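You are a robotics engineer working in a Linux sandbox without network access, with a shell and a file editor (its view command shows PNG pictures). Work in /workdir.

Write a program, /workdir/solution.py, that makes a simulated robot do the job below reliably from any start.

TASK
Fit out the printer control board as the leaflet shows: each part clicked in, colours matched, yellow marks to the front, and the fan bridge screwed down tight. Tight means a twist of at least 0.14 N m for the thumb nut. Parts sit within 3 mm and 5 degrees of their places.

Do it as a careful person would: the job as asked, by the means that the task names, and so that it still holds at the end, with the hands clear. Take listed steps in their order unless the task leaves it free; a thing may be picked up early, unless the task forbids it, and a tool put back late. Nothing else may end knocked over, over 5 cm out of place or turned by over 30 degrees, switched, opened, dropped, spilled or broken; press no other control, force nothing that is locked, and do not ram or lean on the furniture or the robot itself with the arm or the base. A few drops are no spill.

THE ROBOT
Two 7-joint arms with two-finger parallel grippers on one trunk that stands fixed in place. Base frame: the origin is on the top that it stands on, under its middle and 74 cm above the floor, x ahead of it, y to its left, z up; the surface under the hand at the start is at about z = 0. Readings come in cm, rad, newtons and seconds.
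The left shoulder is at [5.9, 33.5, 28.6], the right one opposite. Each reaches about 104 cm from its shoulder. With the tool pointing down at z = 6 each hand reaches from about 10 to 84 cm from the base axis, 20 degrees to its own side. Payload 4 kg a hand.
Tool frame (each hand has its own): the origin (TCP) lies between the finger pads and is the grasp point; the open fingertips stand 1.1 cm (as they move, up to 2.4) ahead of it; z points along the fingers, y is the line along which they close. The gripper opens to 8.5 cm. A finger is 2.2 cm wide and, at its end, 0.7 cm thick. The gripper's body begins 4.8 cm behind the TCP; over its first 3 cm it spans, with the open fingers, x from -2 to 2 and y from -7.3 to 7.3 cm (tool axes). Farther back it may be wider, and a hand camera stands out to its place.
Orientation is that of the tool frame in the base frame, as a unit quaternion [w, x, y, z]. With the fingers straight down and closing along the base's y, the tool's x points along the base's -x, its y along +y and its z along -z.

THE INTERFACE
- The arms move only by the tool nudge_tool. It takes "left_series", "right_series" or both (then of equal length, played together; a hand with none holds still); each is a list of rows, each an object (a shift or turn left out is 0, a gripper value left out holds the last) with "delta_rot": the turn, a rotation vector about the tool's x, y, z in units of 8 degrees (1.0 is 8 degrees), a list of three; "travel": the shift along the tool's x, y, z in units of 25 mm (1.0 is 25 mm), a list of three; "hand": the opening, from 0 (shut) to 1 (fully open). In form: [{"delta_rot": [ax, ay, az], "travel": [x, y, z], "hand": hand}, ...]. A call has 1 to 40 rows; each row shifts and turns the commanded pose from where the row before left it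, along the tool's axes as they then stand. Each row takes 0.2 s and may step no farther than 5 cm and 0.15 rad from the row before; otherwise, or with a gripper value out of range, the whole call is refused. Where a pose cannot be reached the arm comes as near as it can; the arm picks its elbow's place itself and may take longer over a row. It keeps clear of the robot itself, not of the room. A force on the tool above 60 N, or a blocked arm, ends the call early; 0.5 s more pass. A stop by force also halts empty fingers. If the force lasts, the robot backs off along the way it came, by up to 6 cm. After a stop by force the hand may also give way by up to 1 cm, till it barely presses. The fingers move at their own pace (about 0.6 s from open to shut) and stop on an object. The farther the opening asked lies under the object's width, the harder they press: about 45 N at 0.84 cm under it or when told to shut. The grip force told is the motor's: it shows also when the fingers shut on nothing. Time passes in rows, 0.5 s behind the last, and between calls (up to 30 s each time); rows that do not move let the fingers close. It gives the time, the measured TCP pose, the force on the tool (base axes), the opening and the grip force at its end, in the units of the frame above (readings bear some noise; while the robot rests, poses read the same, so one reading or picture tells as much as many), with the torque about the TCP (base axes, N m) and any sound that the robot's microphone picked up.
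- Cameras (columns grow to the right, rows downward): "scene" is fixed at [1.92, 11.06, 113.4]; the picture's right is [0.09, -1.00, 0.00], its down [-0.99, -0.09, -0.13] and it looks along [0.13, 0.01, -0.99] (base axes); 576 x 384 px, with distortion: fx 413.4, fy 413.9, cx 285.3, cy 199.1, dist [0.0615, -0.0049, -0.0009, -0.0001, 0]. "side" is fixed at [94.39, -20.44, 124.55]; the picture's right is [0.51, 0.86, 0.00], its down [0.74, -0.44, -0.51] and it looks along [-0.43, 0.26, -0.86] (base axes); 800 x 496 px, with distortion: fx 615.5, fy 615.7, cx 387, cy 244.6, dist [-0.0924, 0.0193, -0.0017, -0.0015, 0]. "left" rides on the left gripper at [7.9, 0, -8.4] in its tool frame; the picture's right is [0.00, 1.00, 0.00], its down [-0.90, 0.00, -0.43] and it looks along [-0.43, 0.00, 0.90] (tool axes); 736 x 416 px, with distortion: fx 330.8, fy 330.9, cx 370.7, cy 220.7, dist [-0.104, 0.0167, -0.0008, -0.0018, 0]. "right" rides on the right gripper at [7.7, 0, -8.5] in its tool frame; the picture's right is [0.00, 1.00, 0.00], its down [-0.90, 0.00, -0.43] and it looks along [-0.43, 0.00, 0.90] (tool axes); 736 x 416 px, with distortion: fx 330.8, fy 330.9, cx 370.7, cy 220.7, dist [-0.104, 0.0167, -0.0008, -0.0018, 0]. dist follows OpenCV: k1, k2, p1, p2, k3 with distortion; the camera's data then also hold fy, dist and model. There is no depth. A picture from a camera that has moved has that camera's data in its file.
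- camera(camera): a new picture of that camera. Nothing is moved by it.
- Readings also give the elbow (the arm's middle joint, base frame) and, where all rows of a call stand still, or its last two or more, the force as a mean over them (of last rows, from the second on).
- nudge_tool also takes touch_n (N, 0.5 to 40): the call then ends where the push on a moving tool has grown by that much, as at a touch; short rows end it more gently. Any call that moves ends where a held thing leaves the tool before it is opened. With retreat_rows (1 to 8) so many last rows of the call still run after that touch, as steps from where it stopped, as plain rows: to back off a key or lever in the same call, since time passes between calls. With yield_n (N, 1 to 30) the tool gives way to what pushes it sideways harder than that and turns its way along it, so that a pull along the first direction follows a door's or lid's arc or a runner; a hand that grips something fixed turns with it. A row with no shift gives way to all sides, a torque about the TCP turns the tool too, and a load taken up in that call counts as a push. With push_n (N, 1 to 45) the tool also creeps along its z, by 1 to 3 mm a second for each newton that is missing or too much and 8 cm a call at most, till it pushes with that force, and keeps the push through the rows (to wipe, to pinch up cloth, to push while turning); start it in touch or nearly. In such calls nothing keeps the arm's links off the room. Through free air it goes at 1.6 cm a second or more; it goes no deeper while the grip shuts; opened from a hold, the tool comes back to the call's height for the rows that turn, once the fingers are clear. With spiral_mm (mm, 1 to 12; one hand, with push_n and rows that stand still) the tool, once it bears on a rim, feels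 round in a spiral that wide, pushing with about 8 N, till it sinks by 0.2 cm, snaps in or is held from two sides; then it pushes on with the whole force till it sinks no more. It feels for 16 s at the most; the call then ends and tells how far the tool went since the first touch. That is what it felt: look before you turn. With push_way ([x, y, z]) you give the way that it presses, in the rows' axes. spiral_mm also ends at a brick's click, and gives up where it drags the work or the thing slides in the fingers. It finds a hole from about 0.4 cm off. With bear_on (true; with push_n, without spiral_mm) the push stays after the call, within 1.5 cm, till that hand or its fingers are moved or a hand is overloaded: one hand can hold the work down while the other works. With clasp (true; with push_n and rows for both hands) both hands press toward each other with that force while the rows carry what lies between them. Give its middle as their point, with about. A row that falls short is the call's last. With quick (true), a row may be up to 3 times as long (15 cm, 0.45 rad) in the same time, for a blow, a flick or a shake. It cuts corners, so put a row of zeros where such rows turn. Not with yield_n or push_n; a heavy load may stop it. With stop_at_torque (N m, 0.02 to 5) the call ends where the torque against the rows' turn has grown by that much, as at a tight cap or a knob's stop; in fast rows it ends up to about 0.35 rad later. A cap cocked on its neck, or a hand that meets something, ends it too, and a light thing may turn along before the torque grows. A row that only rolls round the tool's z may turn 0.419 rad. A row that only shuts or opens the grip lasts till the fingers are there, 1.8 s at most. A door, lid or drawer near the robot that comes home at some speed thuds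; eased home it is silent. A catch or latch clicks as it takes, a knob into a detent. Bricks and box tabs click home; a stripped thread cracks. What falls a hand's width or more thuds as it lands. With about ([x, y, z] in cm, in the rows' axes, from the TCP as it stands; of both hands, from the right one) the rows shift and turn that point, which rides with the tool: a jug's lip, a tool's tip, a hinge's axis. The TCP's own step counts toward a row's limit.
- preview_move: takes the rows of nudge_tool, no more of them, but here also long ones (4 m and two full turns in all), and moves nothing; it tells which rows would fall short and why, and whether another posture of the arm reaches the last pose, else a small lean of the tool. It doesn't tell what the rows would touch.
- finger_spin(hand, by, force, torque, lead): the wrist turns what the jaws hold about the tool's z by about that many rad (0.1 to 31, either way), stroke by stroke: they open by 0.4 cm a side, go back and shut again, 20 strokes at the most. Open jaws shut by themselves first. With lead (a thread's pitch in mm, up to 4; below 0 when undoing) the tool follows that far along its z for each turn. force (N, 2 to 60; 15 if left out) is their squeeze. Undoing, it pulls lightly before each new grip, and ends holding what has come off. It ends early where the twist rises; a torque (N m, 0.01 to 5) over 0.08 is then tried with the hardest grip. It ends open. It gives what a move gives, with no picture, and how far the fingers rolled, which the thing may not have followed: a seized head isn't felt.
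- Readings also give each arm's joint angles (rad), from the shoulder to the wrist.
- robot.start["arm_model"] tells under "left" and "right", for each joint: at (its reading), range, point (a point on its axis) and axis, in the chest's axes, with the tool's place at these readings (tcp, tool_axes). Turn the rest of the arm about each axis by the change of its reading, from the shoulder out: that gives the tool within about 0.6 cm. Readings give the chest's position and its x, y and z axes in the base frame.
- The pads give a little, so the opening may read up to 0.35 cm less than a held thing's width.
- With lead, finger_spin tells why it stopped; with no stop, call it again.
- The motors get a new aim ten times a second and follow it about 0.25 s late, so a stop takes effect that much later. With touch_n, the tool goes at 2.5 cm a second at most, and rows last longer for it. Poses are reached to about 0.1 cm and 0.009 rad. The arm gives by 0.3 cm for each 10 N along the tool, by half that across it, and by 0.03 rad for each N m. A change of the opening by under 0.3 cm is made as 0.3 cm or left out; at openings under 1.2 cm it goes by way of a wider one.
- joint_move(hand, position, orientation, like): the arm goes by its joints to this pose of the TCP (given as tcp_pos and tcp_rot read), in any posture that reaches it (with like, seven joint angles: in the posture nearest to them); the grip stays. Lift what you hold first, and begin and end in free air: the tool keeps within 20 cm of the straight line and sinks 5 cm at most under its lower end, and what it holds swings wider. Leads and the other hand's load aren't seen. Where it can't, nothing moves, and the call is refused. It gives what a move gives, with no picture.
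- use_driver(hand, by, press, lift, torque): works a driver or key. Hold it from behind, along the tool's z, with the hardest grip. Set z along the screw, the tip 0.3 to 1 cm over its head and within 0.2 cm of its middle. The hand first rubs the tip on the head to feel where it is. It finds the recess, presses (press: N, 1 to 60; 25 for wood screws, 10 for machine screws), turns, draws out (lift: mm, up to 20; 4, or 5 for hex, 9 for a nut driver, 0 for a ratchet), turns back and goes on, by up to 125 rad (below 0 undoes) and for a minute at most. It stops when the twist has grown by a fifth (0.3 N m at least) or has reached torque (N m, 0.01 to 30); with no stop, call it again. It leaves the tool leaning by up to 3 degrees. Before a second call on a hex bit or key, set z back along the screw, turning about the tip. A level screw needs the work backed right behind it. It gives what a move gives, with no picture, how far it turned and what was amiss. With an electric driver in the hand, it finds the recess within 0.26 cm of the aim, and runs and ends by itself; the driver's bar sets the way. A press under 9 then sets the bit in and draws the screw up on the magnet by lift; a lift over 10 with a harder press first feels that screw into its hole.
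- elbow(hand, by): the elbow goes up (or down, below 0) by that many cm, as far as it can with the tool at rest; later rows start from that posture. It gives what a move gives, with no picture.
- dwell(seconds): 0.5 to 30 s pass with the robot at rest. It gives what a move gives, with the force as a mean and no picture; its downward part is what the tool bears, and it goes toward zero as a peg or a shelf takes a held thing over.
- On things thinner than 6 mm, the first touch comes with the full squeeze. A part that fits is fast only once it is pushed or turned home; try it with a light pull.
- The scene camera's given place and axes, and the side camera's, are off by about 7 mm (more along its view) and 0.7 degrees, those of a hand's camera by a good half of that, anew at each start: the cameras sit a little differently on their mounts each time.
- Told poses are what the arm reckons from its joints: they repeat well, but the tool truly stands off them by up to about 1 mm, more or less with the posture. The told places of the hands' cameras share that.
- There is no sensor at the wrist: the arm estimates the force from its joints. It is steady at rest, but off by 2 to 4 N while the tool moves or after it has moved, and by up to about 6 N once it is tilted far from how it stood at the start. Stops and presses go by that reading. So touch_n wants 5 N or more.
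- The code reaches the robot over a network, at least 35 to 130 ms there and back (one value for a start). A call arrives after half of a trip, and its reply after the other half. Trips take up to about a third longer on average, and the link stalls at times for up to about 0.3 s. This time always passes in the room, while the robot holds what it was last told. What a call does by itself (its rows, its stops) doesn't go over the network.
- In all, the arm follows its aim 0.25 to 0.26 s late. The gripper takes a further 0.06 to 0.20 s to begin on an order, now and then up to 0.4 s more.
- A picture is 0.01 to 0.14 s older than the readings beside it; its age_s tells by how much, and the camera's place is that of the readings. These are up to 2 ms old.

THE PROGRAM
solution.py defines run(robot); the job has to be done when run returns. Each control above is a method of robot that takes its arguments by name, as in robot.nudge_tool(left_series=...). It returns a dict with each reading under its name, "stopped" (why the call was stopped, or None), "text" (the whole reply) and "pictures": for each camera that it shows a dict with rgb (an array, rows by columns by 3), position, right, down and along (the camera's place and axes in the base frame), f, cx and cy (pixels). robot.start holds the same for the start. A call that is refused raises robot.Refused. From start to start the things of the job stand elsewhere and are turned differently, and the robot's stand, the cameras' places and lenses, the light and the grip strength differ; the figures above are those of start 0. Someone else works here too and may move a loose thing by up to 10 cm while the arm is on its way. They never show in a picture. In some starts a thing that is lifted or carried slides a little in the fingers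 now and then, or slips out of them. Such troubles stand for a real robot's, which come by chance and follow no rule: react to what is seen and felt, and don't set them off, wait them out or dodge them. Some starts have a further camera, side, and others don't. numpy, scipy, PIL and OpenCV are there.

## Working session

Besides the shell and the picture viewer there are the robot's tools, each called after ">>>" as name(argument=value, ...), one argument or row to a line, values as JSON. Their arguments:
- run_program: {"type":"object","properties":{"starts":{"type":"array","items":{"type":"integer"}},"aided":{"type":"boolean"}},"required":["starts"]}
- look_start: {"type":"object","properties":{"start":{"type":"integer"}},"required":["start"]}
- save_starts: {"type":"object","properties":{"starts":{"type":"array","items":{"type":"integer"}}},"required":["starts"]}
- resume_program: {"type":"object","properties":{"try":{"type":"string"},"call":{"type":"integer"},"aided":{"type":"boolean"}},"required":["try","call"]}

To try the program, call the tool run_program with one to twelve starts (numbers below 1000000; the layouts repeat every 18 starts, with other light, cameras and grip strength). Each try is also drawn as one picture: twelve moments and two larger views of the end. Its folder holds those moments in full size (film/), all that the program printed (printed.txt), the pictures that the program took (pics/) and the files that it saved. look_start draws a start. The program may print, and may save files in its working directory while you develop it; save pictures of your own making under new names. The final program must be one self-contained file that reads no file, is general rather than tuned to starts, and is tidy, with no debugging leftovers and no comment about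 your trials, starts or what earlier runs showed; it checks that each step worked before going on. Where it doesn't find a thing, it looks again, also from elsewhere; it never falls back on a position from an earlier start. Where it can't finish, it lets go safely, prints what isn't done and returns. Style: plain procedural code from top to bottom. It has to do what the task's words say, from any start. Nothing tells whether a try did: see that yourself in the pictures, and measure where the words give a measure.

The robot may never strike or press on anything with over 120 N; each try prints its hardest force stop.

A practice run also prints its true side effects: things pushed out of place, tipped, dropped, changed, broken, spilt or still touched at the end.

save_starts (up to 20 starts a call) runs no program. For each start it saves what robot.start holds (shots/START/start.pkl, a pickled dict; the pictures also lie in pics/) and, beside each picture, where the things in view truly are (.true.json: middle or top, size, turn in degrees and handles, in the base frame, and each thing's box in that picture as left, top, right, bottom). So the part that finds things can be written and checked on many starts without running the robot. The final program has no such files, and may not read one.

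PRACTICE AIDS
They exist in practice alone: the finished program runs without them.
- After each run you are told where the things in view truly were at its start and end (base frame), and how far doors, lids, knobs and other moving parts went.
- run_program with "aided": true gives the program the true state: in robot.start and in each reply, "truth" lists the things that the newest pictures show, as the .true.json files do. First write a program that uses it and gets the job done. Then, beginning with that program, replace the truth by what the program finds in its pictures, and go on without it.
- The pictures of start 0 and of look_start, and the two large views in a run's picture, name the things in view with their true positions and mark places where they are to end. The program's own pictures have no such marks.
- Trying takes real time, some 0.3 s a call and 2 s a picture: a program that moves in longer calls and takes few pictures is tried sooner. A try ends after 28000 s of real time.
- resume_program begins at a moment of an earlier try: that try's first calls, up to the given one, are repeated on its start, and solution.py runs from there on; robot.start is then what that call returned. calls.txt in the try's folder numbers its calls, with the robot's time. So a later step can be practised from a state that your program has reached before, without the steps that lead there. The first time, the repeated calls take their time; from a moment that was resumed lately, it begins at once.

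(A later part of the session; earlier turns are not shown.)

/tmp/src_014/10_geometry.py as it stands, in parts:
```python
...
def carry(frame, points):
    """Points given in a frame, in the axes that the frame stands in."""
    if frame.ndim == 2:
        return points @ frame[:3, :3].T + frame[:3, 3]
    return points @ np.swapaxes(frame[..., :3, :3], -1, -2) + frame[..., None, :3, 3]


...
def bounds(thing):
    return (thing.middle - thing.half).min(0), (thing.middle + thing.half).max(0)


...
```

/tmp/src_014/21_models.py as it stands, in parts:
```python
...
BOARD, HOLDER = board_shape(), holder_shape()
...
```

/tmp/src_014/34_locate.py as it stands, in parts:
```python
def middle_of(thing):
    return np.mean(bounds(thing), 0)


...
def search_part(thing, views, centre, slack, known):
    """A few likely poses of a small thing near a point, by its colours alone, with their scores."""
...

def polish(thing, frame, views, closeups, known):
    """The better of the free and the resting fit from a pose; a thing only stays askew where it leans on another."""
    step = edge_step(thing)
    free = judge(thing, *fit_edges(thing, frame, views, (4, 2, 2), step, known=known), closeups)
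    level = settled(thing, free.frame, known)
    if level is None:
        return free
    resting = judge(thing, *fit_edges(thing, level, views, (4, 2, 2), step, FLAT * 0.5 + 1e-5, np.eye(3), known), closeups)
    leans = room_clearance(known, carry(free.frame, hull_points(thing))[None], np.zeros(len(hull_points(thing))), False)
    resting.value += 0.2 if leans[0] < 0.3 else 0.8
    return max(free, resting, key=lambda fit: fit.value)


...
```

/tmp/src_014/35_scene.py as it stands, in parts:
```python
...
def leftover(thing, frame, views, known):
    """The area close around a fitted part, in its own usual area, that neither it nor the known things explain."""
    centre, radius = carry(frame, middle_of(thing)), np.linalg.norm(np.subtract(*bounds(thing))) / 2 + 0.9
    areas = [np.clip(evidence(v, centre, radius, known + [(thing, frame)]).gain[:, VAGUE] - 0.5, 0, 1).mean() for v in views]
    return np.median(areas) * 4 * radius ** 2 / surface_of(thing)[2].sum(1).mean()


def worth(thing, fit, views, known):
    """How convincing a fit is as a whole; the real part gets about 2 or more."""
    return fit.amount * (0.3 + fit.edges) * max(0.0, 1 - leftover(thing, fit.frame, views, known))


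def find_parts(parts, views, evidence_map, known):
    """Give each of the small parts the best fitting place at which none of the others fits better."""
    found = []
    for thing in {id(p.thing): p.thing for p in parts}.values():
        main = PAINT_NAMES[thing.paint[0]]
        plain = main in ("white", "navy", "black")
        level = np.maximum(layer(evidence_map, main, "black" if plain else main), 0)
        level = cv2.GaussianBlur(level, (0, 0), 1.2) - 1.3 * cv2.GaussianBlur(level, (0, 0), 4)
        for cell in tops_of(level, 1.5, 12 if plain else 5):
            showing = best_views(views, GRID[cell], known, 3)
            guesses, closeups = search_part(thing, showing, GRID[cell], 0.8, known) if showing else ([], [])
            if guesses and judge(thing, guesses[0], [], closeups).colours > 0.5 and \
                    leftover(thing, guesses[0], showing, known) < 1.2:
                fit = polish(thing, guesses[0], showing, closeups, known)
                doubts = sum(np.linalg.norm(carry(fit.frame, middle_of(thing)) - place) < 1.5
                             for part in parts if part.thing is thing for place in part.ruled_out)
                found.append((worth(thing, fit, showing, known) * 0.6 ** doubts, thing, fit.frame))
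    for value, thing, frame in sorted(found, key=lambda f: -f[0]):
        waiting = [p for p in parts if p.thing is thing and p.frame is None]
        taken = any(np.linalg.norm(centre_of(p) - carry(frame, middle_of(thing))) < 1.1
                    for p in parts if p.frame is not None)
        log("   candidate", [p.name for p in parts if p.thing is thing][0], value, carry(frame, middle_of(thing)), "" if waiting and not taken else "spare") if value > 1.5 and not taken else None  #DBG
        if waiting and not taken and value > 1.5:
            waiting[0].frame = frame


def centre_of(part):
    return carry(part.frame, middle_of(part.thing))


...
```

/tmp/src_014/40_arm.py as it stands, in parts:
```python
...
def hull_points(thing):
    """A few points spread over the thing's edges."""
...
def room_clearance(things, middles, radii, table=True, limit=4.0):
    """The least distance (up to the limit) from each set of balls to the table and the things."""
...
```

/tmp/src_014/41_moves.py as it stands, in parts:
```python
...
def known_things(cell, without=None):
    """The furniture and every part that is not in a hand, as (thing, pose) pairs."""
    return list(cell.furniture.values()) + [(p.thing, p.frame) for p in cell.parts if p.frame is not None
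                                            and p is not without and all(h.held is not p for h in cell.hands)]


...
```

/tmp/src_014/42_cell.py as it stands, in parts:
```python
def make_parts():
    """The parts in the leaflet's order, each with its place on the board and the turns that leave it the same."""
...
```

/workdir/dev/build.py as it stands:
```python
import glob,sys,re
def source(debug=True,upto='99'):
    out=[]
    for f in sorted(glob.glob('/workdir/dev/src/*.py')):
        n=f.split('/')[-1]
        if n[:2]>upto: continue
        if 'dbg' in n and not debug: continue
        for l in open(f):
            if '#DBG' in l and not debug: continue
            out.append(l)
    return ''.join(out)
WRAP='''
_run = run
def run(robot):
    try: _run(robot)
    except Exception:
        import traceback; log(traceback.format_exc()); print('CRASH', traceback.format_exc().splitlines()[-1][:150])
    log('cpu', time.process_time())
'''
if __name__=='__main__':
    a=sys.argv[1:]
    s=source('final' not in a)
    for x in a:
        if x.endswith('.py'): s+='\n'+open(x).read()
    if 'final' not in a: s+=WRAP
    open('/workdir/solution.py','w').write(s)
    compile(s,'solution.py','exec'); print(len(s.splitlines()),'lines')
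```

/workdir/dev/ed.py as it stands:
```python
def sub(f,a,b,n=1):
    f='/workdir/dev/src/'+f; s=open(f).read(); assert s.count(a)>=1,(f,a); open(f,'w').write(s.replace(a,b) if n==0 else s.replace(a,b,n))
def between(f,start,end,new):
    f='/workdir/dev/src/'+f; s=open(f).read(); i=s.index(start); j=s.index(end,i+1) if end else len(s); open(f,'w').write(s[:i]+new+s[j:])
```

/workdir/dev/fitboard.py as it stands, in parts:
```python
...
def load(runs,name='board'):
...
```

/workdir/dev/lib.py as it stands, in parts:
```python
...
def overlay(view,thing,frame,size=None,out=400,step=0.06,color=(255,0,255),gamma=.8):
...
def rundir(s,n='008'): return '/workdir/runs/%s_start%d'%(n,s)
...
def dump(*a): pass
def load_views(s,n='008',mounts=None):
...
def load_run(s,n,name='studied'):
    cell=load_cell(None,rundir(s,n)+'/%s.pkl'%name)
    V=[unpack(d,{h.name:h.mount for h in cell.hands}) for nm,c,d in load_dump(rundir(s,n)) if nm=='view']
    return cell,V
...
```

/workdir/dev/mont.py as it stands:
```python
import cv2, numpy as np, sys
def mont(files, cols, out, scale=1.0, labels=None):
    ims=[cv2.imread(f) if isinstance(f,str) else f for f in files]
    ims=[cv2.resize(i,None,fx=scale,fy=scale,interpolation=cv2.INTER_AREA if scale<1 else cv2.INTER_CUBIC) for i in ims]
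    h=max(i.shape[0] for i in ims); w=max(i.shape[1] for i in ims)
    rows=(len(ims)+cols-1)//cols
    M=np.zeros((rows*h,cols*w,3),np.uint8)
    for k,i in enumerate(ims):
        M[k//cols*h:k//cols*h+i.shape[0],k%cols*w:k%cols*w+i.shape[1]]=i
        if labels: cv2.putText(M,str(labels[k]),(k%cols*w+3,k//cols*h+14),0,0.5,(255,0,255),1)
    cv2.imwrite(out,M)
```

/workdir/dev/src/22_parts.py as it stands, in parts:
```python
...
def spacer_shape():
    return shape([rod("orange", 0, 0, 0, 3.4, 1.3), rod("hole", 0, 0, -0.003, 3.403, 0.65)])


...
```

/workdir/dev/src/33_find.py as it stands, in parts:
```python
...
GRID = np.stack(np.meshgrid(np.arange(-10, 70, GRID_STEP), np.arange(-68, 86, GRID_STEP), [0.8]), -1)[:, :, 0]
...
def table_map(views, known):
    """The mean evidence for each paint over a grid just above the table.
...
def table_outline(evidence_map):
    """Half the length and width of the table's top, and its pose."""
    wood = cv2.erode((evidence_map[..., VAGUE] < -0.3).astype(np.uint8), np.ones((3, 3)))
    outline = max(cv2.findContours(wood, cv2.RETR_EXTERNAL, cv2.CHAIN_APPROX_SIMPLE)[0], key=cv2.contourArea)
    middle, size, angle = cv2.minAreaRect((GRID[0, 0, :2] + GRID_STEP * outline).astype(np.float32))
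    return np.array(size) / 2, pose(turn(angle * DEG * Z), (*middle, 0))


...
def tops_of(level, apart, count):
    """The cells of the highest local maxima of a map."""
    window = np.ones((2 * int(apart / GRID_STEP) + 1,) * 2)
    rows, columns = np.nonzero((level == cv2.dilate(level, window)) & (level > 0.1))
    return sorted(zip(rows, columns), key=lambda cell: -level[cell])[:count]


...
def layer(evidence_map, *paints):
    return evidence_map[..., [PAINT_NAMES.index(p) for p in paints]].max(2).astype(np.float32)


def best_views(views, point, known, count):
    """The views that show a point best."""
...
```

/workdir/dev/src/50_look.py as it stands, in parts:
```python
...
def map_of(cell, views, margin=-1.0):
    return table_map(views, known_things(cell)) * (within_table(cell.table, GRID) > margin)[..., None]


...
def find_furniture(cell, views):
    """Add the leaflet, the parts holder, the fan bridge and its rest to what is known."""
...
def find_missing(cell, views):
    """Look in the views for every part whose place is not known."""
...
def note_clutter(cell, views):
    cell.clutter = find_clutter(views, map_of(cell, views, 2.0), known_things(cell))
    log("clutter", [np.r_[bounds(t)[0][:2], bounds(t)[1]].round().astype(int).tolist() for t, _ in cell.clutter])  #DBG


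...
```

```bash
cd /workdir/dev; cat scene2.py; cat > scene3.py <<'E'
from lib import *
TR=pickle.load(open('truth.pkl','rb'))
_log=log
def log(*a): pass
def truth_for(part,T):
    n=part.name
    key='spacer' if 'spacer' in n else 'nut' if 'nut' in n else 'relay' if 'relay' in n else n
    return [t for t in T if key in t['name']]
for arg in sys.argv[1:]:
    n,s=arg.split(':'); s=int(s); t0=time.time()
    cell,V=load_run(s,n)
    T=TR[s%18]
    views=[v for v in V if v.tag=='survey'][:10]
    cell.parts=make_parts()
    cell.furniture={k:v for k,v in cell.furniture.items() if k in('trunk','mast')}
    cell.table=table_outline(table_map(views,known_things(cell)))
    cell.furniture['board']=BOARD,cell.board
    find_furniture(cell,views); find_missing(cell,views); note_clutter(cell,views)
    bad=[]
    for p in cell.parts:
        if p.frame is None: bad.append(p.name+':none'); continue
        d=min(np.linalg.norm(centre_of(p)-t['centre']) for t in truth_for(p,T))
        if d>0.7: bad.append('%s:%.1f'%(p.name,d))
    f=[]
    for k,key in (('holder','holder'),('rest','bridge rest')):
        t=[t for t in T if key in t['name']]
        f.append('%s %s'%(k,'none' if k not in cell.furniture else '%.1f'%np.linalg.norm(cell.furniture[k][1][:2,3]-t[0]['centre'][:2]) if t else '?'))
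    print(arg,s%18,'table',cell.table[0].round(),f,bad,'clutter',[np.r_[bounds(t)[0][:2], bounds(t)[1]].round().astype(int).tolist() for t, _ in cell.clutter],'%.0fs'%(time.time()-t0),flush=True)
    save=cell.robot; pickle.dump(cell,open('/tmp/cell_%d.pkl'%(s%18),'wb'))
E
export OMP_NUM_THREADS=1 OPENBLAS_NUM_THREADS=1
(python3 scene3.py 014:90 014:91 014:92 014:93 > /tmp/o1 2>&1 & python3 scene3.py 014:94 014:95 014:96 014:97 014:98 > /tmp/o2 2>&1; wait); cat /tmp/o1 /tmp/o2
```

```text
from lib import *
CAL=pickle.load(open('cal.pkl','rb')); TR=pickle.load(open('truth.pkl','rb')); FU=pickle.load(open('furn.pkl','rb')); BR=bridge_shape(); OUT={}
names=sorted({t['name'] for t in TR[0] if kind_shape(t['name']) and 'fan' not in t['name']}); parts=[Record(name=n,thing=kind_shape(n)) for n in names]; NM={id(p.thing):p.name for p in parts}
for s in map(int,sys.argv[1:]) if sys.argv[1:] else range(36,48):
    t0=time.time(); hands,V=load_views(s,mounts=CAL[s][0]); S=[v for v in V if v.tag=='survey']; f=FU[s]
    known=[(BOARD,CAL[s][1]),(LEAFLET,f['L']@LEAFLET_LEAN),(LEAFLET_FOOT,f['L']),(HOLDER,f['H']),(BR,f['BR']),(REST,f['R'])]
    M=table_map(S,known); M=M*table_extent(M)[...,None]
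    fits=find_parts(parts,S,M,known); o=[]
    for ft in fits:
        c=carry(ft.frame,middle_of(ft.thing)); near=[t['name'] for t in TR[s%18] if np.linalg.norm(c-t['centre'])<1.3 and t['name'] in names]
        o.append(dict(name=NM[id(ft.thing)],c=c,true=near,colours=ft.colours,edges=ft.edges,left=ft.left,amount=ft.amount,F=ft.frame))
    OUT[s]=o; log(s,len(o),time.time()-t0,'missing',[t['name'] for t in TR[s%18] if t['name'] in names and not any(x['name']==t['name'] and np.linalg.norm(x['c']-t['centre'])<1.3 for x in o)])
pickle.dump(OUT,open('cands.pkl','wb'))
leaflet 0.85 [48.803 14.622  0.   ]
holder 0.76 [ 32.278 -12.594  -0.   ]
bridge 3.18 0.82 [ 51.592 -19.779   0.35 ] rest 0.58 [ 44.23  -18.403   0.   ]
   candidate processor module 15.56 [42.883 34.326  0.65 ] 
   candidate green terminal block 14.39 [20.027 -7.279  0.7  ] 
   candidate relay 10.61 [19.156 37.368  0.79 ] 
   candidate purple stepper driver 8.86 [28.572 39.841  0.709] 
   candidate orange terminal block 8.56 [21.368  4.922  0.7  ] 
   candidate left thumb nut 8.41 [ 28.043 -19.097   1.237] 
   candidate white stepper driver 7.98 [42.088 58.653  0.709] 
   candidate blue stepper driver 7.61 [23.42  53.394  0.709] 
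   candidate red stepper driver 7.52 [22.395 31.384  0.709] 
   candidate left spacer 7.40 [ 9.831 -9.029  1.706] 
   candidate left spacer 7.33 [ 35.442 -29.719   1.706] 
   candidate blue fuse 6.77 [23.974 10.419  0.209] 
   candidate left thumb nut 5.75 [ 11.791 -16.132   0.654] 
   candidate red fuse 5.44 [41.1   -5.727  0.209] 
   candidate relay 5.14 [ 0.543 -4.954  3.091] spare
   candidate blue stepper driver 4.28 [21.758 82.083  2.693] spare
   candidate left spacer 3.95 [-4.508 47.775  3.439] spare
   candidate left spacer 3.87 [-4.421 45.932  3.219] spare
   candidate orange terminal block 3.66 [-4.714 46.285  2.961] spare
   candidate orange terminal block 3.59 [-4.592 47.111  3.185] spare
   candidate white stepper driver 2.13 [ 8.839 30.135  2.842] spare
   candidate red stepper driver 1.97 [36.959 16.081  0.936] spare
   candidate blue fuse 1.80 [21.442 82.221  1.909] spare
   candidate red stepper driver 1.77 [34.332 22.765  1.083] spare
   candidate blue stepper driver 1.53 [36.951 11.98   1.045] spare
clutter [[32, 67, 38, 73, 7], [41, 67, 45, 71, 8], [32, 74, 38, 80, 8], [41, 74, 45, 80, 8], [-3, 82, 15, 83, 29]]
014:90 0 table [37. 65.] ['holder 0.1', 'rest 0.1'] [] clutter [[32, 67, 38, 73, 7], [41, 67, 45, 71, 8], [32, 74, 38, 80, 8], [41, 74, 45, 80, 8], [-3, 82, 15, 83, 29]] 63s
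leaflet 0.75 [42.276 23.337  0.   ]
holder 0.72 [21.354 -8.974 -0.   ]
bridge 3.36 0.85 [ 34.611 -11.964   1.408] rest 0.21 [ 34.645 -11.944  -0.   ]
   candidate processor module 11.80 [18.072 39.495  0.65 ] 
   candidate blue stepper driver 9.85 [ 9.291 26.393  0.709] 
   candidate left spacer 9.64 [44.879 -7.941  1.706] 
   candidate relay 9.50 [10.793 43.804  0.79 ] 
   candidate left spacer 8.27 [9.068 6.783 1.706] 
   candidate orange terminal block 8.21 [ 11.366 -15.998   0.7  ] 
   candidate purple stepper driver 8.14 [17.17  33.932  0.709] 
   candidate relay 7.83 [ 67.39  -38.985   1.68 ] spare
   candidate white stepper driver 7.65 [25.056 43.194  0.709] 
   candidate left thumb nut 7.54 [15.459 24.828  0.654] 
   candidate red stepper driver 6.98 [18.584 50.713  0.709] 
   candidate left thumb nut 6.87 [37.764 13.636  0.657] 
   candidate blue fuse 6.72 [32.781  1.56   0.209] 
   candidate red fuse 6.55 [ 7.871 19.706  0.209] 
   candidate green terminal block 4.91 [  1.488 -10.99    1.09 ] 
   candidate relay 3.80 [65.967 49.719  0.79 ] spare
clutter [[62, 38, 65, 41, 29], [23, 71, 27, 77, 7], [30, 71, 36, 77, 8], [23, 80, 27, 83, 7], [30, 80, 36, 83, 7]]
014:91 1 table [63. 38.] ['holder ?', 'rest 0.1'] [] clutter [[62, 38, 65, 41, 29], [23, 71, 27, 77, 7], [30, 71, 36, 77, 8], [23, 80, 27, 83, 7], [30, 80, 36, 83, 7]] 58s
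leaflet 0.82 [52.756 11.812  0.   ]
holder 0.75 [ 31.731 -10.288  -0.   ]
bridge 3.21 0.90 [ 43.346 -13.99    1.389] rest 0.29 [ 43.384 -13.981  -0.   ]
   candidate green terminal block 12.14 [44.246 -1.158  0.7  ] 
   candidate processor module 11.63 [45.809 12.176  0.65 ] 
   candidate purple stepper driver 9.34 [25.085 39.382  0.709] 
   candidate orange terminal block 9.24 [ 53.448 -14.306   0.7  ] 
   candidate relay 9.11 [20.714  6.148  0.79 ] 
   candidate relay 7.84 [  9.749 -48.157   0.8  ] spare
   candidate left spacer 7.75 [14.301  4.401  1.706] 
   candidate blue stepper driver 7.39 [21.383 25.918  0.709] 
   candidate relay 7.28 [-5.209 -3.492  2.252] spare
   candidate left spacer 7.25 [ 37.95  -24.271   1.706] 
   candidate left thumb nut 5.99 [ 18.85  -24.114   1.298] 
   candidate blue fuse 5.83 [22.853 21.595  0.209] 
   candidate red fuse 5.73 [ 37.192 -18.05    0.482] 
   candidate white stepper driver 4.52 [26.155 31.306  0.709] 
   candidate left spacer 4.11 [-4.583 47.928  3.247] spare
   candidate left spacer 4.00 [-4.254 40.157  3.541] spare
   candidate orange terminal block 3.84 [-4.708 48.049  2.961] spare
   candidate orange terminal block 3.70 [-5.08  40.348  3.22 ] spare
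   candidate left thumb nut 3.55 [16.328 -5.008  0.654] 
   candidate blue fuse 3.23 [21.827 82.25   1.624] spare
   candidate blue stepper driver 2.96 [22.414 82.328  2.155] spare
   candidate red stepper driver 2.91 [22.018 62.765  0.709] 
   candidate red stepper driver 1.84 [37.26  15.504  0.772] spare
   candidate white stepper driver 1.54 [35.188  1.649  1.205] spare
clutter [[32, 67, 38, 73, 7], [41, 67, 45, 73, 8], [32, 74, 38, 82, 8], [41, 74, 47, 82, 8], [-3, 82, 17, 85, 29], [20, 82, 23, 85, 5]]
014:92 2 table [66. 37.] ['holder 0.0', 'rest 0.1'] ['red stepper driver:0.7'] clutter [[32, 67, 38, 73, 7], [41, 67, 45, 73, 8], [32, 74, 38, 82, 8], [41, 74, 47, 82, 8], [-3, 82, 17, 85, 29], [20, 82, 23, 85, 5]] 50s
leaflet 0.87 [51.838 -4.355 -0.   ]
holder 0.74 [ 29.115 -35.301  -0.   ]
bridge 3.37 0.91 [ 48.931 -39.195   0.289] rest 0.55 [ 43.635 -36.358  -0.   ]
   candidate processor module 11.46 [29.043 22.069  0.65 ] 
   candidate relay 8.50 [11.667 14.956  0.79 ] 
   candidate orange terminal block 8.46 [ 43.74  -20.297   0.7  ] 
   candidate purple stepper driver 8.16 [52.286 20.639  0.709] 
   candidate red fuse 6.98 [ 21.262 -12.577   0.209] 
   candidate red stepper driver 6.75 [14.833 35.18   0.709] 
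   candidate green terminal block 6.46 [44.806 -7.738  1.09 ] 
   candidate blue stepper driver 6.45 [33.444 16.336  0.709] 
   candidate white stepper driver 6.37 [30.023 30.341  0.709] 
   candidate blue fuse 5.85 [ 22.84  -16.007   0.209] 
   candidate left spacer 5.48 [ 39.732 -21.731   1.706] 
   candidate left spacer 3.90 [-5.697 11.824  3.923] 
   candidate left thumb nut 3.13 [24.798 -7.415  1.383] 
   candidate left thumb nut 2.98 [43.741 -2.225  0.657] 
   candidate red stepper driver 2.82 [37.106 -4.329  1.057] spare
   candidate left spacer 2.33 [ 31.839 -41.016   2.286] spare
   candidate red fuse 1.81 [37.559 -4.011  1.396] spare
   candidate left spacer 1.81 [-4.468 21.39   2.349] spare
clutter [[32, 47, 38, 52, 7], [41, 47, 45, 52, 8], [32, 55, 38, 61, 7], [41, 55, 45, 61, 8], [-3, 61, 17, 83, 29], [20, 62, 26, 83, 13], [32, 65, 44, 83, 16]]
014:93 3 table [75. 37.] ['holder 0.2', 'rest 0.1'] ['right spacer:56.5', 'left thumb nut:0.7'] clutter [[32, 47, 38, 52, 7], [41, 47, 45, 52, 8], [32, 55, 38, 61, 7], [41, 55, 45, 61, 8], [-3, 61, 17, 83, 29], [20, 62, 26, 83, 13], [32, 65, 44, 83, 16]] 43s
leaflet 0.88 [46.672 10.006  0.   ]
holder 0.65 [27.798 -7.655  0.   ]
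bridge 3.13 0.92 [40.3   -6.633  1.519] rest 0.45 [40.396 -6.615  0.   ]
   candidate processor module 9.92 [22.24  38.581  0.65 ] 
   candidate relay 9.86 [40.665 25.559  0.79 ] 
   candidate orange terminal block 9.60 [31.285 -1.78   1.28 ] 
   candidate purple stepper driver 7.98 [14.428 28.791  0.709] 
   candidate red fuse 7.96 [18.855 13.864  0.209] 
   candidate left spacer 6.93 [ 41.125 -22.968   1.706] 
   candidate blue stepper driver 6.26 [25.527 31.807  0.709] 
   candidate green terminal block 5.98 [41.976 16.108  1.09 ] 
   candidate left thumb nut 5.54 [ 14.989 -21.806   0.654] 
   candidate blue fuse 5.48 [43.126  9.027  0.209] 
   candidate white stepper driver 4.05 [15.711 17.828  0.709] 
   candidate left spacer 3.96 [-10.644  20.827   3.33 ] 
   candidate left spacer 3.74 [-9.553 35.099  2.876] spare
   candidate left spacer 3.64 [-10.674  21.886   2.428] spare
   candidate red stepper driver 3.59 [19.474 46.572  0.709] 
   candidate orange terminal block 3.53 [-9.317 19.169  2.791] spare
   candidate left thumb nut 2.99 [14.749 -3.189  1.392] 
   candidate orange terminal block 2.75 [-9.971 36.537  2.725] spare
   candidate processor module 1.75 [29.807 81.766  0.929] spare
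   candidate white stepper driver 1.50 [30.211 31.299  1.578] spare
clutter [[27, 71, 32, 77, 7], [36, 71, 41, 77, 7], [27, 80, 32, 85, 7], [36, 80, 41, 83, 7]]
014:94 4 table [63. 40.] ['holder 0.1', 'rest 0.1'] ['right spacer:48.4'] clutter [[27, 71, 32, 77, 7], [36, 71, 41, 77, 7], [27, 80, 32, 85, 7], [36, 80, 41, 83, 7]] 64s
leaflet 0.82 [50.517  2.339 -0.   ]
holder 0.77 [ 32.005 -23.517  -0.   ]
bridge 3.41 0.88 [ 49.731 -34.793   0.835] rest 0.74 [ 44.262 -27.539  -0.   ]
   candidate processor module 13.50 [44.647 30.613  0.65 ] 
   candidate purple stepper driver 10.12 [42.317 24.331  0.709] 
   candidate relay 8.98 [15.236 44.31   0.79 ] 
   candidate red stepper driver 8.57 [26.405 26.196  0.709] 
   candidate orange terminal block 8.13 [24.672  3.892  0.7  ] 
   candidate left thumb nut 7.99 [ 24.048 -37.801   0.657] 
   candidate white stepper driver 7.82 [46.191  3.713  0.709] 
   candidate left thumb nut 7.21 [20.152 -4.462  0.657] 
   candidate left spacer 6.44 [ 41.311 -41.46    1.706] 
   candidate left spacer 6.36 [ 28.177 -36.291   1.706] 
   candidate blue stepper driver 6.34 [17.031 15.653  0.709] 
   candidate red fuse 5.81 [ 47.48  -12.251   0.209] 
   candidate green terminal block 5.16 [ 32.99  -28.165   1.67 ] 
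   candidate blue fuse 4.20 [43.293 13.058  0.529] 
   candidate red stepper driver 2.14 [37.221  6.056  1.074] spare
   candidate red fuse 1.70 [36.473  6.056  0.997] spare
clutter [[32, 56, 38, 62, 7], [41, 56, 45, 62, 8], [32, 65, 38, 70, 7], [41, 65, 45, 70, 8], [2, 71, 17, 83, 29], [20, 71, 24, 83, 14], [32, 76, 42, 83, 13]]
014:95 5 table [70. 36.] ['holder 0.1', 'rest 0.1'] [] clutter [[32, 56, 38, 62, 7], [41, 56, 45, 62, 8], [32, 65, 38, 70, 7], [41, 65, 45, 70, 8], [2, 71, 17, 83, 29], [20, 71, 24, 83, 14], [32, 76, 42, 83, 13]] 51s
leaflet 0.83 [49.417 12.729  0.   ]
holder 0.75 [ 31.251 -13.988  -0.   ]
bridge 3.18 0.84 [ 48.96  -21.212  -0.047] rest 0.68 [ 42.732 -13.571  -0.   ]
   candidate processor module 15.68 [38.493 31.738  0.65 ] 
   candidate green terminal block 13.55 [42.681 -1.963  0.7  ] 
   candidate relay 11.50 [27.382 30.52   0.79 ] 
   candidate purple stepper driver 9.00 [14.482 18.918  0.709] 
   candidate red stepper driver 8.51 [50.624 38.329  0.709] 
   candidate red fuse 8.31 [17.272  8.936  0.209] 
   candidate orange terminal block 8.18 [11.879 -3.166  0.7  ] 
   candidate blue stepper driver 8.09 [27.978 36.183  0.709] 
   candidate left spacer 7.72 [ 14.619 -29.385   1.706] 
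   candidate white stepper driver 7.69 [26.6   19.299  0.709] 
   candidate left spacer 7.25 [ 19.851 -11.019   1.706] 
   candidate blue fuse 6.13 [ 34.435 -27.731   0.209] 
   candidate left thumb nut 6.10 [33.875  1.644  1.132] 
   candidate left thumb nut 5.24 [45.187 12.472  0.657] 
   candidate relay 4.14 [ 0.179 -4.57   2.315] spare
   candidate left spacer 3.50 [-4.5   44.947  2.422] spare
   candidate left spacer 3.32 [-5.236 39.124  3.792] spare
   candidate orange terminal block 3.12 [-5.733 45.065  2.958] spare
   candidate white stepper driver 3.09 [ 8.456 29.81   2.46 ] spare
   candidate orange terminal block 3.02 [-6.737 38.627  2.848] spare
   candidate blue fuse 2.28 [21.528 82.634  1.351] spare
   candidate blue stepper driver 2.24 [22.355 83.267  1.15 ] spare
   candidate red stepper driver 1.87 [37.183 16.177  0.869] spare
clutter [[32, 67, 38, 73, 7], [41, 67, 45, 71, 8], [32, 74, 38, 80, 8], [41, 74, 45, 80, 8], [-3, 82, 15, 85, 29], [20, 82, 23, 85, 11]]
014:96 6 table [66. 37.] ['holder 0.1', 'rest 0.0'] [] clutter [[32, 67, 38, 73, 7], [41, 67, 45, 71, 8], [32, 74, 38, 80, 8], [41, 74, 45, 80, 8], [-3, 82, 15, 85, 29], [20, 82, 23, 85, 11]] 48s
leaflet 0.92 [48.487 12.912  0.   ]
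holder 0.79 [ 32.217 -25.555  -0.   ]
bridge 2.90 0.86 [ 45.945 -32.794   1.037] rest 0.73 [ 42.75  -23.704  -0.   ]
   candidate green terminal block 13.15 [ 39.366 -12.435   0.7  ] 
   candidate processor module 12.49 [17.677 28.304  0.65 ] 
   candidate relay 11.30 [28.289 37.734  0.79 ] 
   candidate purple stepper driver 9.84 [35.727 26.688  0.709] 
   candidate orange terminal block 8.55 [ 36.183 -28.715   1.28 ] 
   candidate red stepper driver 8.37 [41.364 29.324  0.709] 
   candidate left thumb nut 8.14 [ 13.8   -18.283   0.657] 
   candidate left spacer 7.97 [ 44.409 -12.239   1.706] 
   candidate red fuse 7.91 [25.665  9.381  0.209] 
   candidate blue stepper driver 7.60 [40.85  35.39   0.709] 
   candidate left spacer 7.26 [ 49.102 -19.018   1.706] 
   candidate blue fuse 6.23 [20.943 -8.501  0.209] 
   candidate left thumb nut 4.81 [20.305 -3.914  1.372] 
   candidate white stepper driver 4.01 [16.854 19.219  0.709] 
   candidate white stepper driver 2.59 [35.224 16.78   0.951] spare
   candidate white stepper driver 2.35 [  9.054 -30.305   2.698] spare
   candidate red stepper driver 2.18 [34.505 13.115  0.77 ] spare
   candidate red fuse 1.93 [37.529  5.762  1.083] spare
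   candidate purple stepper driver 1.68 [37.298  9.49   1.177] spare
clutter [[32, 56, 38, 62, 7], [41, 56, 45, 62, 8], [32, 65, 38, 71, 7], [41, 65, 45, 70, 8], [0, 71, 17, 83, 29], [20, 71, 26, 83, 14], [32, 74, 44, 83, 11]]
014:97 7 table [70. 37.] ['holder 0.0', 'rest 0.1'] ['right thumb nut:0.7'] clutter [[32, 56, 38, 62, 7], [41, 56, 45, 62, 8], [32, 65, 38, 71, 7], [41, 65, 45, 70, 8], [0, 71, 17, 83, 29], [20, 71, 26, 83, 14], [32, 74, 44, 83, 11]] 45s
leaflet 0.92 [54.312  5.328 -0.   ]
holder 0.78 [ 31.819 -27.065  -0.   ]
bridge 3.14 0.93 [ 56.943 -28.468   0.022] rest 0.64 [ 49.068 -25.102   0.   ]
   candidate green terminal block 13.57 [ 24.758 -11.366   0.7  ] 
   candidate processor module 13.45 [24.163 17.407  0.65 ] 
   candidate relay 11.65 [11.395  9.41   0.79 ] 
   candidate purple stepper driver 9.39 [30.412 26.531  0.709] 
   candidate red stepper driver 9.01 [36.102 41.62   0.709] 
   candidate orange terminal block 8.78 [ 27.979 -18.623   1.28 ] 
   candidate blue stepper driver 8.56 [32.403 21.768  0.709] 
   candidate white stepper driver 8.24 [46.296 29.439  0.709] 
   candidate left thumb nut 8.19 [ 30.404 -26.668   1.237] 
   candidate left spacer 8.16 [ 20.248 -15.97    1.706] 
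   candidate left spacer 8.04 [21.624 -2.651  1.706] 
   candidate left thumb nut 6.62 [21.59   1.48   0.657] 
   candidate red fuse 5.40 [ 36.06  -18.947   0.789] 
   candidate blue fuse 3.63 [43.509  7.885  0.56 ] 
   candidate red stepper driver 2.73 [37.205  6.114  1.094] spare
   candidate left spacer 1.81 [-3.827 39.436  3.223] spare
   candidate purple stepper driver 1.77 [37.125 10.032  1.175] spare
   candidate red stepper driver 1.59 [34.44  12.925  0.514] spare
clutter [[32, 56, 38, 62, 7], [41, 56, 47, 62, 8], [32, 65, 38, 70, 7], [41, 65, 47, 71, 8], [0, 71, 17, 83, 29], [20, 71, 26, 83, 16], [32, 76, 44, 83, 11]]
014:98 8 table [70. 37.] ['holder 0.1', 'rest 0.1'] ['blue fuse:0.8'] clutter [[32, 56, 38, 62, 7], [41, 56, 47, 62, 8], [32, 65, 38, 70, 7], [41, 65, 47, 71, 8], [0, 71, 17, 83, 29], [20, 71, 26, 83, 16], [32, 76, 44, 83, 11]] 40s
```

```bash
cd /workdir/dev; sed -i 's/^_log=log$/import lib; lib.log=lambda *a: None/' scene3.py; cat > /tmp/d1.py <<'E'
import sys; sys.path.insert(0,'/workdir/dev')
from lib import *
ims=[]
for s,p in ((94,(26.8,-9.9,2.3)),(93,(31.8,-41,2.3))):
    cell=pickle.load(open('/tmp/cell_%d.pkl'%(s%18),'rb')); _,V=load_run(s,'014')
    views=[v for v in V if v.tag=='survey'][:10]
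    known=list(cell.furniture.values())+[(q.thing,q.frame) for q in cell.parts if 'bridge' in q.name]
    thing=spacer_shape(); p=np.array(p)
    M=map_of(cell,views)
    level = np.maximum(layer(M, 'orange'), 0)
    level = cv2.GaussianBlur(level, (0, 0), 1.2) - 1.3 * cv2.GaussianBlur(level, (0, 0), 4)
    print([(GRID[c][:2].tolist(),round(float(level[c]),2)) for c in tops_of(level,1.5,10)])
    showing=best_views(views,p*[1,1,0]+0.8*Z,known,3)
    g,cl=search_part(thing,showing,p*[1,1,0]+0.8*Z,0.8,known)
    fit=polish(thing,g[0],showing,cl,known)
    print(carry(fit.frame,middle_of(thing)),fit.colours,fit.edges,leftover(thing,fit.frame,showing,known),worth(thing,fit,showing,known))
    ims+=[overlay(v,thing,fit.frame,size=70,out=300) for v in showing]
cv2.imwrite('/tmp/a.png',np.vstack([np.hstack(ims[:3]),np.hstack(ims[3:6])]))
E
python3 /tmp/d1.py
```

```text
[([-10.0, 19.0], 0.76), ([-10.0, 24.0], 0.75), ([-10.0, 37.5], 0.65), ([27.0, -10.0], 0.6), ([-10.0, 31.5], 0.35)]
[26.814 -9.958  2.286] 1.2246025574859 0.9194630872483222 0.05047600143633528 5.575130149551065
[([32.0, -41.0], 0.52), ([-5.0, 12.0], 0.33), ([-5.0, 22.0], 0.31), ([42.5, -20.0], 0.16)]
[ 31.852 -41.012   2.286] 0.5335194807773762 0.9565217391304348 0.060265680916572986 2.4769122422475616
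```

View /tmp/a.png

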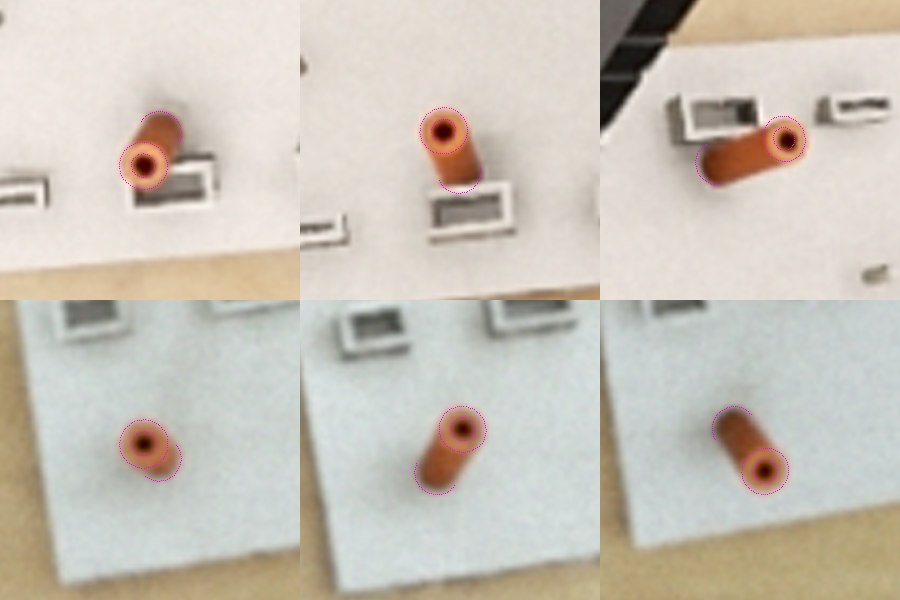

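```bash
cd /workdir/dev; python3 - <<'E'
from ed import *
sub('35_scene.py','''    """How convincing a fit is as a whole; the real part gets about 2 or more."""
    return fit.amount * (0.3 + fit.edges) * max(0.0, 1 - leftover(thing, fit.frame, views, known))
''','''    """How convincing a fit is as a whole; the real part gets about 2 or more, and it does not float."""
    floats = np.clip(1.5 - room_around(thing, fit.frame, known, True), 0, 1)
    return fit.amount * (0.3 + fit.edges) * max(0.0, 1 - leftover(thing, fit.frame, views, known)) * floats
''')
sub('35_scene.py','tops_of(level, 1.5, 12 if plain else 5)','tops_of(level, 1.5, 12 if plain else 8)')
sub('35_scene.py','closeups).colours > 0.5 and','closeups).colours > 0.35 and')
sub('34_locate.py','''    leans = room_clearance(known, carry(free.frame, hull_points(thing))[None], np.zeros(len(hull_points(thing))), False)
    resting.value += 0.2 if leans[0] < 0.3 else 0.8
''','''    resting.value += 0.2 if room_around(thing, free.frame, known, False) < 0.3 else 0.8
''')
sub('34_locate.py','''def polish(''','''def room_around(thing, frame, known, table):
    points = carry(frame, hull_points(thing))
    return room_clearance(known, points[None], np.zeros(len(points)), table)[0]


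def polish(''')
E
cat > scene3.py <<'E'
from lib import *
import lib; lib.log=lambda *a: None
TR=pickle.load(open('truth.pkl','rb')); CAL=pickle.load(open('cal.pkl','rb'))
def truth_for(part,T):
    n=part.name
    key='spacer' if 'spacer' in n else 'nut' if 'nut' in n else 'relay' if 'relay' in n else n
    return [t for t in T if key in t['name']]
for arg in sys.argv[1:]:
    n,s=arg.split(':'); s=int(s); t0=time.time()
    if n in('008','010') and not os.path.exists(rundir(s,n)+'/studied.pkl'):
        cell,_=load_run(90,'014'); hands,V=load_views(s,n,mounts=CAL[s][0]); cell.board=CAL[s][1]
    else: cell,V=load_run(s,n)
    T=TR[s%18]
    views=[v for v in V if v.tag=='survey'][:10]
    cell.parts=make_parts()
    cell.furniture={k:v for k,v in cell.furniture.items() if k in('trunk','mast')}
    cell.table=table_outline(table_map(views,known_things(cell)))
    cell.furniture['board']=BOARD,cell.board
    find_furniture(cell,views); find_missing(cell,views); note_clutter(cell,views)
    bad=[]
    for p in cell.parts:
        if p.frame is None: bad.append(p.name+':none'); continue
        d=min(np.linalg.norm(centre_of(p)-t['centre']) for t in truth_for(p,T))
        if d>0.9: bad.append('%s:%.1f'%(p.name,d))
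    f=[]
    for k,key in (('holder','holder'),('rest','bridge rest')):
        t=[t for t in T if key in t['name']]
        f.append('%s %s'%(k,'none' if k not in cell.furniture else '%.1f'%np.linalg.norm(cell.furniture[k][1][:2,3]-t[0]['centre'][:2]) if t else '?'))
    print(arg,s%18,cell.table[0].round(),f,bad,'clutter in work area',[c for c in [np.r_[bounds(t)[0][:2], bounds(t)[1]].round().astype(int).tolist() for t, _ in cell.clutter] if c[1]<45],'%.0fs'%(time.time()-t0),flush=True)
    pickle.dump(cell,open('/tmp/cell_%d.pkl'%(s%18),'wb'))
E
ls /workdir/runs/010_start48 /workdir/runs/012_start68; python3 -c "
import pickle; print(sorted(pickle.load(open('/workdir/dev/cal.pkl','rb'))))"
export OMP_NUM_THREADS=1 OPENBLAS_NUM_THREADS=1
(python3 scene3.py 014:93 014:94 008:45 008:46 008:47 010:48 > /tmp/o1 2>&1 & python3 scene3.py 010:49 010:50 010:51 010:52 010:53 014:91 > /tmp/o2 2>&1; wait); cat /tmp/o1 /tmp/o2
```

```text
/workdir/runs/010_start48:
calls.txt
dump.pkl
film
film.png
log.txt
pics
printed.txt
solution.py
studied.pkl

/workdir/runs/012_start68:
after_0.pkl
after_1.pkl
after_2.pkl
after_3.pkl
after_4.pkl
after_5.pkl
calls.txt
dump.pkl
film
film.png
log.txt
pics
printed.txt
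solution.py
studied.pkl
[36, 37, 38, 39, 40, 41, 42, 43, 44, 45, 46, 47]
014:93 3 [75. 37.] ['holder 0.2', 'rest 0.1'] [] clutter in work area [] 47s
014:94 4 [63. 40.] ['holder 0.1', 'rest 0.1'] [] clutter in work area [] 54s
008:45 9 [37. 70.] ['holder 0.1', 'rest 0.1'] [] clutter in work area [] 70s
008:46 10 [70. 37.] ['holder 0.1', 'rest 0.1'] [] clutter in work area [] 47s
008:47 11 [75. 37.] ['holder 0.1', 'rest 0.2'] [] clutter in work area [] 69s
010:48 12 [63. 39.] ['holder ?', 'rest 1.0'] [] clutter in work area [] 65s
010:49 13 [63. 37.] ['holder ?', 'rest ?'] [] clutter in work area [] 54s
010:50 14 [64. 36.] ['holder ?', 'rest ?'] [] clutter in work area [] 54s
010:51 15 [76. 37.] ['holder ?', 'rest ?'] [] clutter in work area [] 70s
010:52 16 [63. 39.] ['holder ?', 'rest none'] [] clutter in work area [] 49s
010:53 17 [63. 37.] ['holder ?', 'rest ?'] [] clutter in work area [] 71s
014:91 1 [63. 38.] ['holder ?', 'rest 0.1'] [] clutter in work area [[62, 38, 65, 41, 29]] 64s
```

```bash
cd /workdir/runs; for s in 90 93 96; do echo "--- $s"; grep -h "====\|push \|sunk to\|pressed" 014_start$s/log.txt | grep -v "push clock" | sed 's/^\[[ 0-9|]*\] *//; s/  */ /g' | awk '/====/{printf "\n%s %s:",$2,$3; next} /push/{printf " p%s%s=%s",$2,($3=="{}"?"":"S"),($3=="{}"?$5:$6); next} /sunk/{sub(/sunk to /,""); sub(/of.*clicks/,"c"); printf " %s;",$0; next} /pressed/{printf " P%s;",$NF}' | cut -c1-330; echo; done
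```

```text
--- 90

purple stepper: p7=0.77 p13=0.02 [-0. 0.04 0.09] c 0; p20=0.12 P1;
red stepper: p7=0.73 p13=0.01 [0.06 0.07 0.16] c 0; p20=0.12 P1;
blue stepper: p7=0.63 p13=0.02 [-0.01 0.08 0.21] c 0; p20=0.11 P1;
white stepper: p7=0.76 p13=0.02 [-0.01 0.04 0.13] c 0; p20=0.16 P1;
relay : p7=0.35 p13=0.11 p19=0.38 [0.06 0.1 0.14] c 1;
processor module: p7=0.51 p13=0.15 p19=0.42 [-0.11 0.08 -0.14] c 1;
red fuse: p7=0.48 p13=0.18 p19=0.38 [ 0.06 0.11 -0.07] c 1;
blue fuse: p7=0.55 p13=0.16 p19=0.44 [-0.11 0.12 -0.2 ] c 1;
orange terminal: p7=1.06 p13=0.12 [ 0.06 0.02 -0.11] c 1;
green terminal: p7=1.34 p13=0.01 [ 0.01 -0.03 -0.18] c 0; p7=1.25 p13=0.11 [ 0.04 -0.01 -0.28] c 1;
left spacer: p10S=3.81 [-0.01 0.04 -0.05] of 4.75;
right spacer: [-0. 0.05 -0.02] of 4.75;
fan bridge: [-0.1 0.04 -0.06] of 1.35;
left thumb: p8S=0.08 [0.05 0.06 0.44] of 0.95;
right thumb: p8S=0.10 [ 0.02 -0.03 0.46] of 0.95;

--- 93

purple stepper: p7=0.90 p13=0.02 [0.05 0.02 0.06] c 0; p20=0.15 P1;
red stepper: p7=0.75 p13=0.02 [ 0.02 -0.02 0.11] c 0; p20=0.12 P1;
blue stepper: p7=0.83 p13=0.01 [ 0.01 -0.01 0.03] c 0; p20=0.12 P1;
white stepper: p7=0.78 p13=0.02 [ 0.01 -0.01 0.03] c 0; p20=0.16 P1;
relay : p7=0.32 p13=0.04 p19=0.05 p26=0.49 [ 0.03 -0.02 0. ] c 1;
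processor module: p7=0.23 p13=0.00 p13S=0.85 p7=0.00 p13=0.01 [ 0.16 -0.01 -0.22] c 0; p20=0.04 p30=0.01 p40=0.00 P0; p7=0.79 p13=0.00 [-0.06 0.01 0.04] c 0; p20=0.04 p30=0.01 p40=0.02 P0; p7=0.65 p13=0.23 p19=0.00 [ 0.09 0.02 -0.02] c 0; p20=0.03 p30=0.01 p40=0.00 P0; p7=0.86 p13=0.00 [-0.03 0.01 0.03] c 0; p20=0.03 p30=0.02 p4
red fuse: p7=0.45 p13=0.05 p19=0.06 p26=0.58 [ 0.04 0.13 -0.19] c 1;
blue fuse: p7=0.41 p13=0.04 p19=0.01 p13S=0.25 p7=0.00 p13=0.00 [0.03 0.09 0.21] c 0; p7=0.58 p13=0.04 p19=0.04 p26=0.55 [ 0.09 0.09 -0.23] c 1;
orange terminal: p7=0.84 p13=0.02 [ 0.11 -0.02 0.23] c 0; p7=0.87 p13=0.03 [ 0.03 -0.04 0.22] c 0; p7=0.75 p13=0.29 p19=0.10 [ 0.11 -0.14 -0.02] c 1;
green terminal: p7=0.83 p13=0.27 [ 0.09 -0.12 0.03] c 1;
left spacer: [ 0.01 -0.02 0.05] of 4.75;
right spacer: p10S=4.79 [ 0.15 -0.01 -0.02] of 4.75;
fan bridge: p10S=0.41 [ 0.23 0.09 -0.04] of 1.35;
left thumb: p8S=0.44 [0.06 0.02 0.47] of 0.95;
right thumb: p8S=0.48 [ 0.12 -0.04 0.5 ] of 0.95;

--- 96

purple stepper: p7=0.81 p13=0.02 [-0.1 0.07 0.08] c 0; p20=0.13 P1;
red stepper: p7=0.61 p13=0.01 [0.02 0.06 0.23] c 0; p20=0.10 P1;
blue stepper: p7=0.41 p13=0.01 p13S=-0.01 p7=0.01 p13=0.01 [ 0.04 -0.03 0.47] c 0; p7=0.64 p13=0.03 [0.02 0.03 0.23] c 0; p20=0.15 P1;
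white stepper: p7=0.74 p13=0.02 [-0.02 0.06 0.16] c 0; p20=0.13 P1;
relay : p7=0.69 p13=0.00 [-0.02 0.06 0.22] c 0; p7=0.36 p13=0.23 p19=0.31 [-0.03 0.04 0.05] c 1;
processor module: p7=0.49 p13=0.00 p13S=0.11 p7=0.00 p13=0.02 [ 0.18 -0.03 0.36] c 0; p7=0.24 p13=0.00 p13S=0.58 [ 0.05 -0.04 0.06] c 1;
red fuse: p7=0.35 p13=0.03 p13S=0.23 p7=0.00 p13=0.01 [-0.02 -0.09 0.31] c 0; p7=0.16 p13=0.20 p19=0.33 [-0.02 0.14 0.22] c 1;
blue fuse: p7=0.44 p13=0.20 p19=0.38 [ 0.02 0.04 -0.13] c 1;
orange terminal: p7=0.67 p13=0.36 p19=0.10 [-0.04 0.04 -0.01] c 1;
green terminal: p7=0.96 p13=0.03 [-0.07 -0.04 0.11] c 0; p7=0.96 p13=0.01 [-0.04 0.02 0.11] c 0; p7=1.03 p13=0.01 [-0.04 -0.02 0.06] c 0; p7=1.04 p13=0.01 [-0.07 0.01 0.05] c 0; p7=0.92 p13=0.03 [-0.07 0.06 0.2 ] c 0; p7=0.86 p13=0.04 p19=0.10 [-0. 0.07 0.13] c 1;
left spacer:
```

```bash
cd /workdir/runs; grep -h -A14 "==== left thumb" 014_start92/log.txt | cut -c1-200 | tail -3; grep -h "torque\|rolled\|spin" 014_start92/log.txt | cut -c1-330 | head -24
```

```text
[1362|2141]    reply {'the left tool went since the first touch': [0.03, 0.02, -0.12]}
[1362|2141]       push 8 {'spiral_mm': 3} sank 0.12 [-4.3  2.8  9.3]
[1362|2141]    sunk to [-0.05  0.01  0.46] of 0.95
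[1424|2196]    reply {'fingers rolled': 12.566, 'strokes': 5}
[1481|2251]    reply {'fingers rolled': 12.566, 'strokes': 5}
[1557|2408]    reply {'stopped': 'the twist at the wrist rose to the torque asked for', 'fingers rolled': 10.891, 'strokes': 8}
[1564|2426]    reply {'fingers rolled': 0.995, 'strokes': 1}
[2051|3093]    reply {'fingers rolled': 12.566, 'strokes': 6}
[2110|3162]    reply {'fingers rolled': 12.566, 'strokes': 6}
[2182|3274]    reply {'stopped': 'the twist at the wrist rose to the torque asked for', 'fingers rolled': 11.641, 'strokes': 8}
[2189|3287]    reply {'fingers rolled': 0.995, 'strokes': 1}
```

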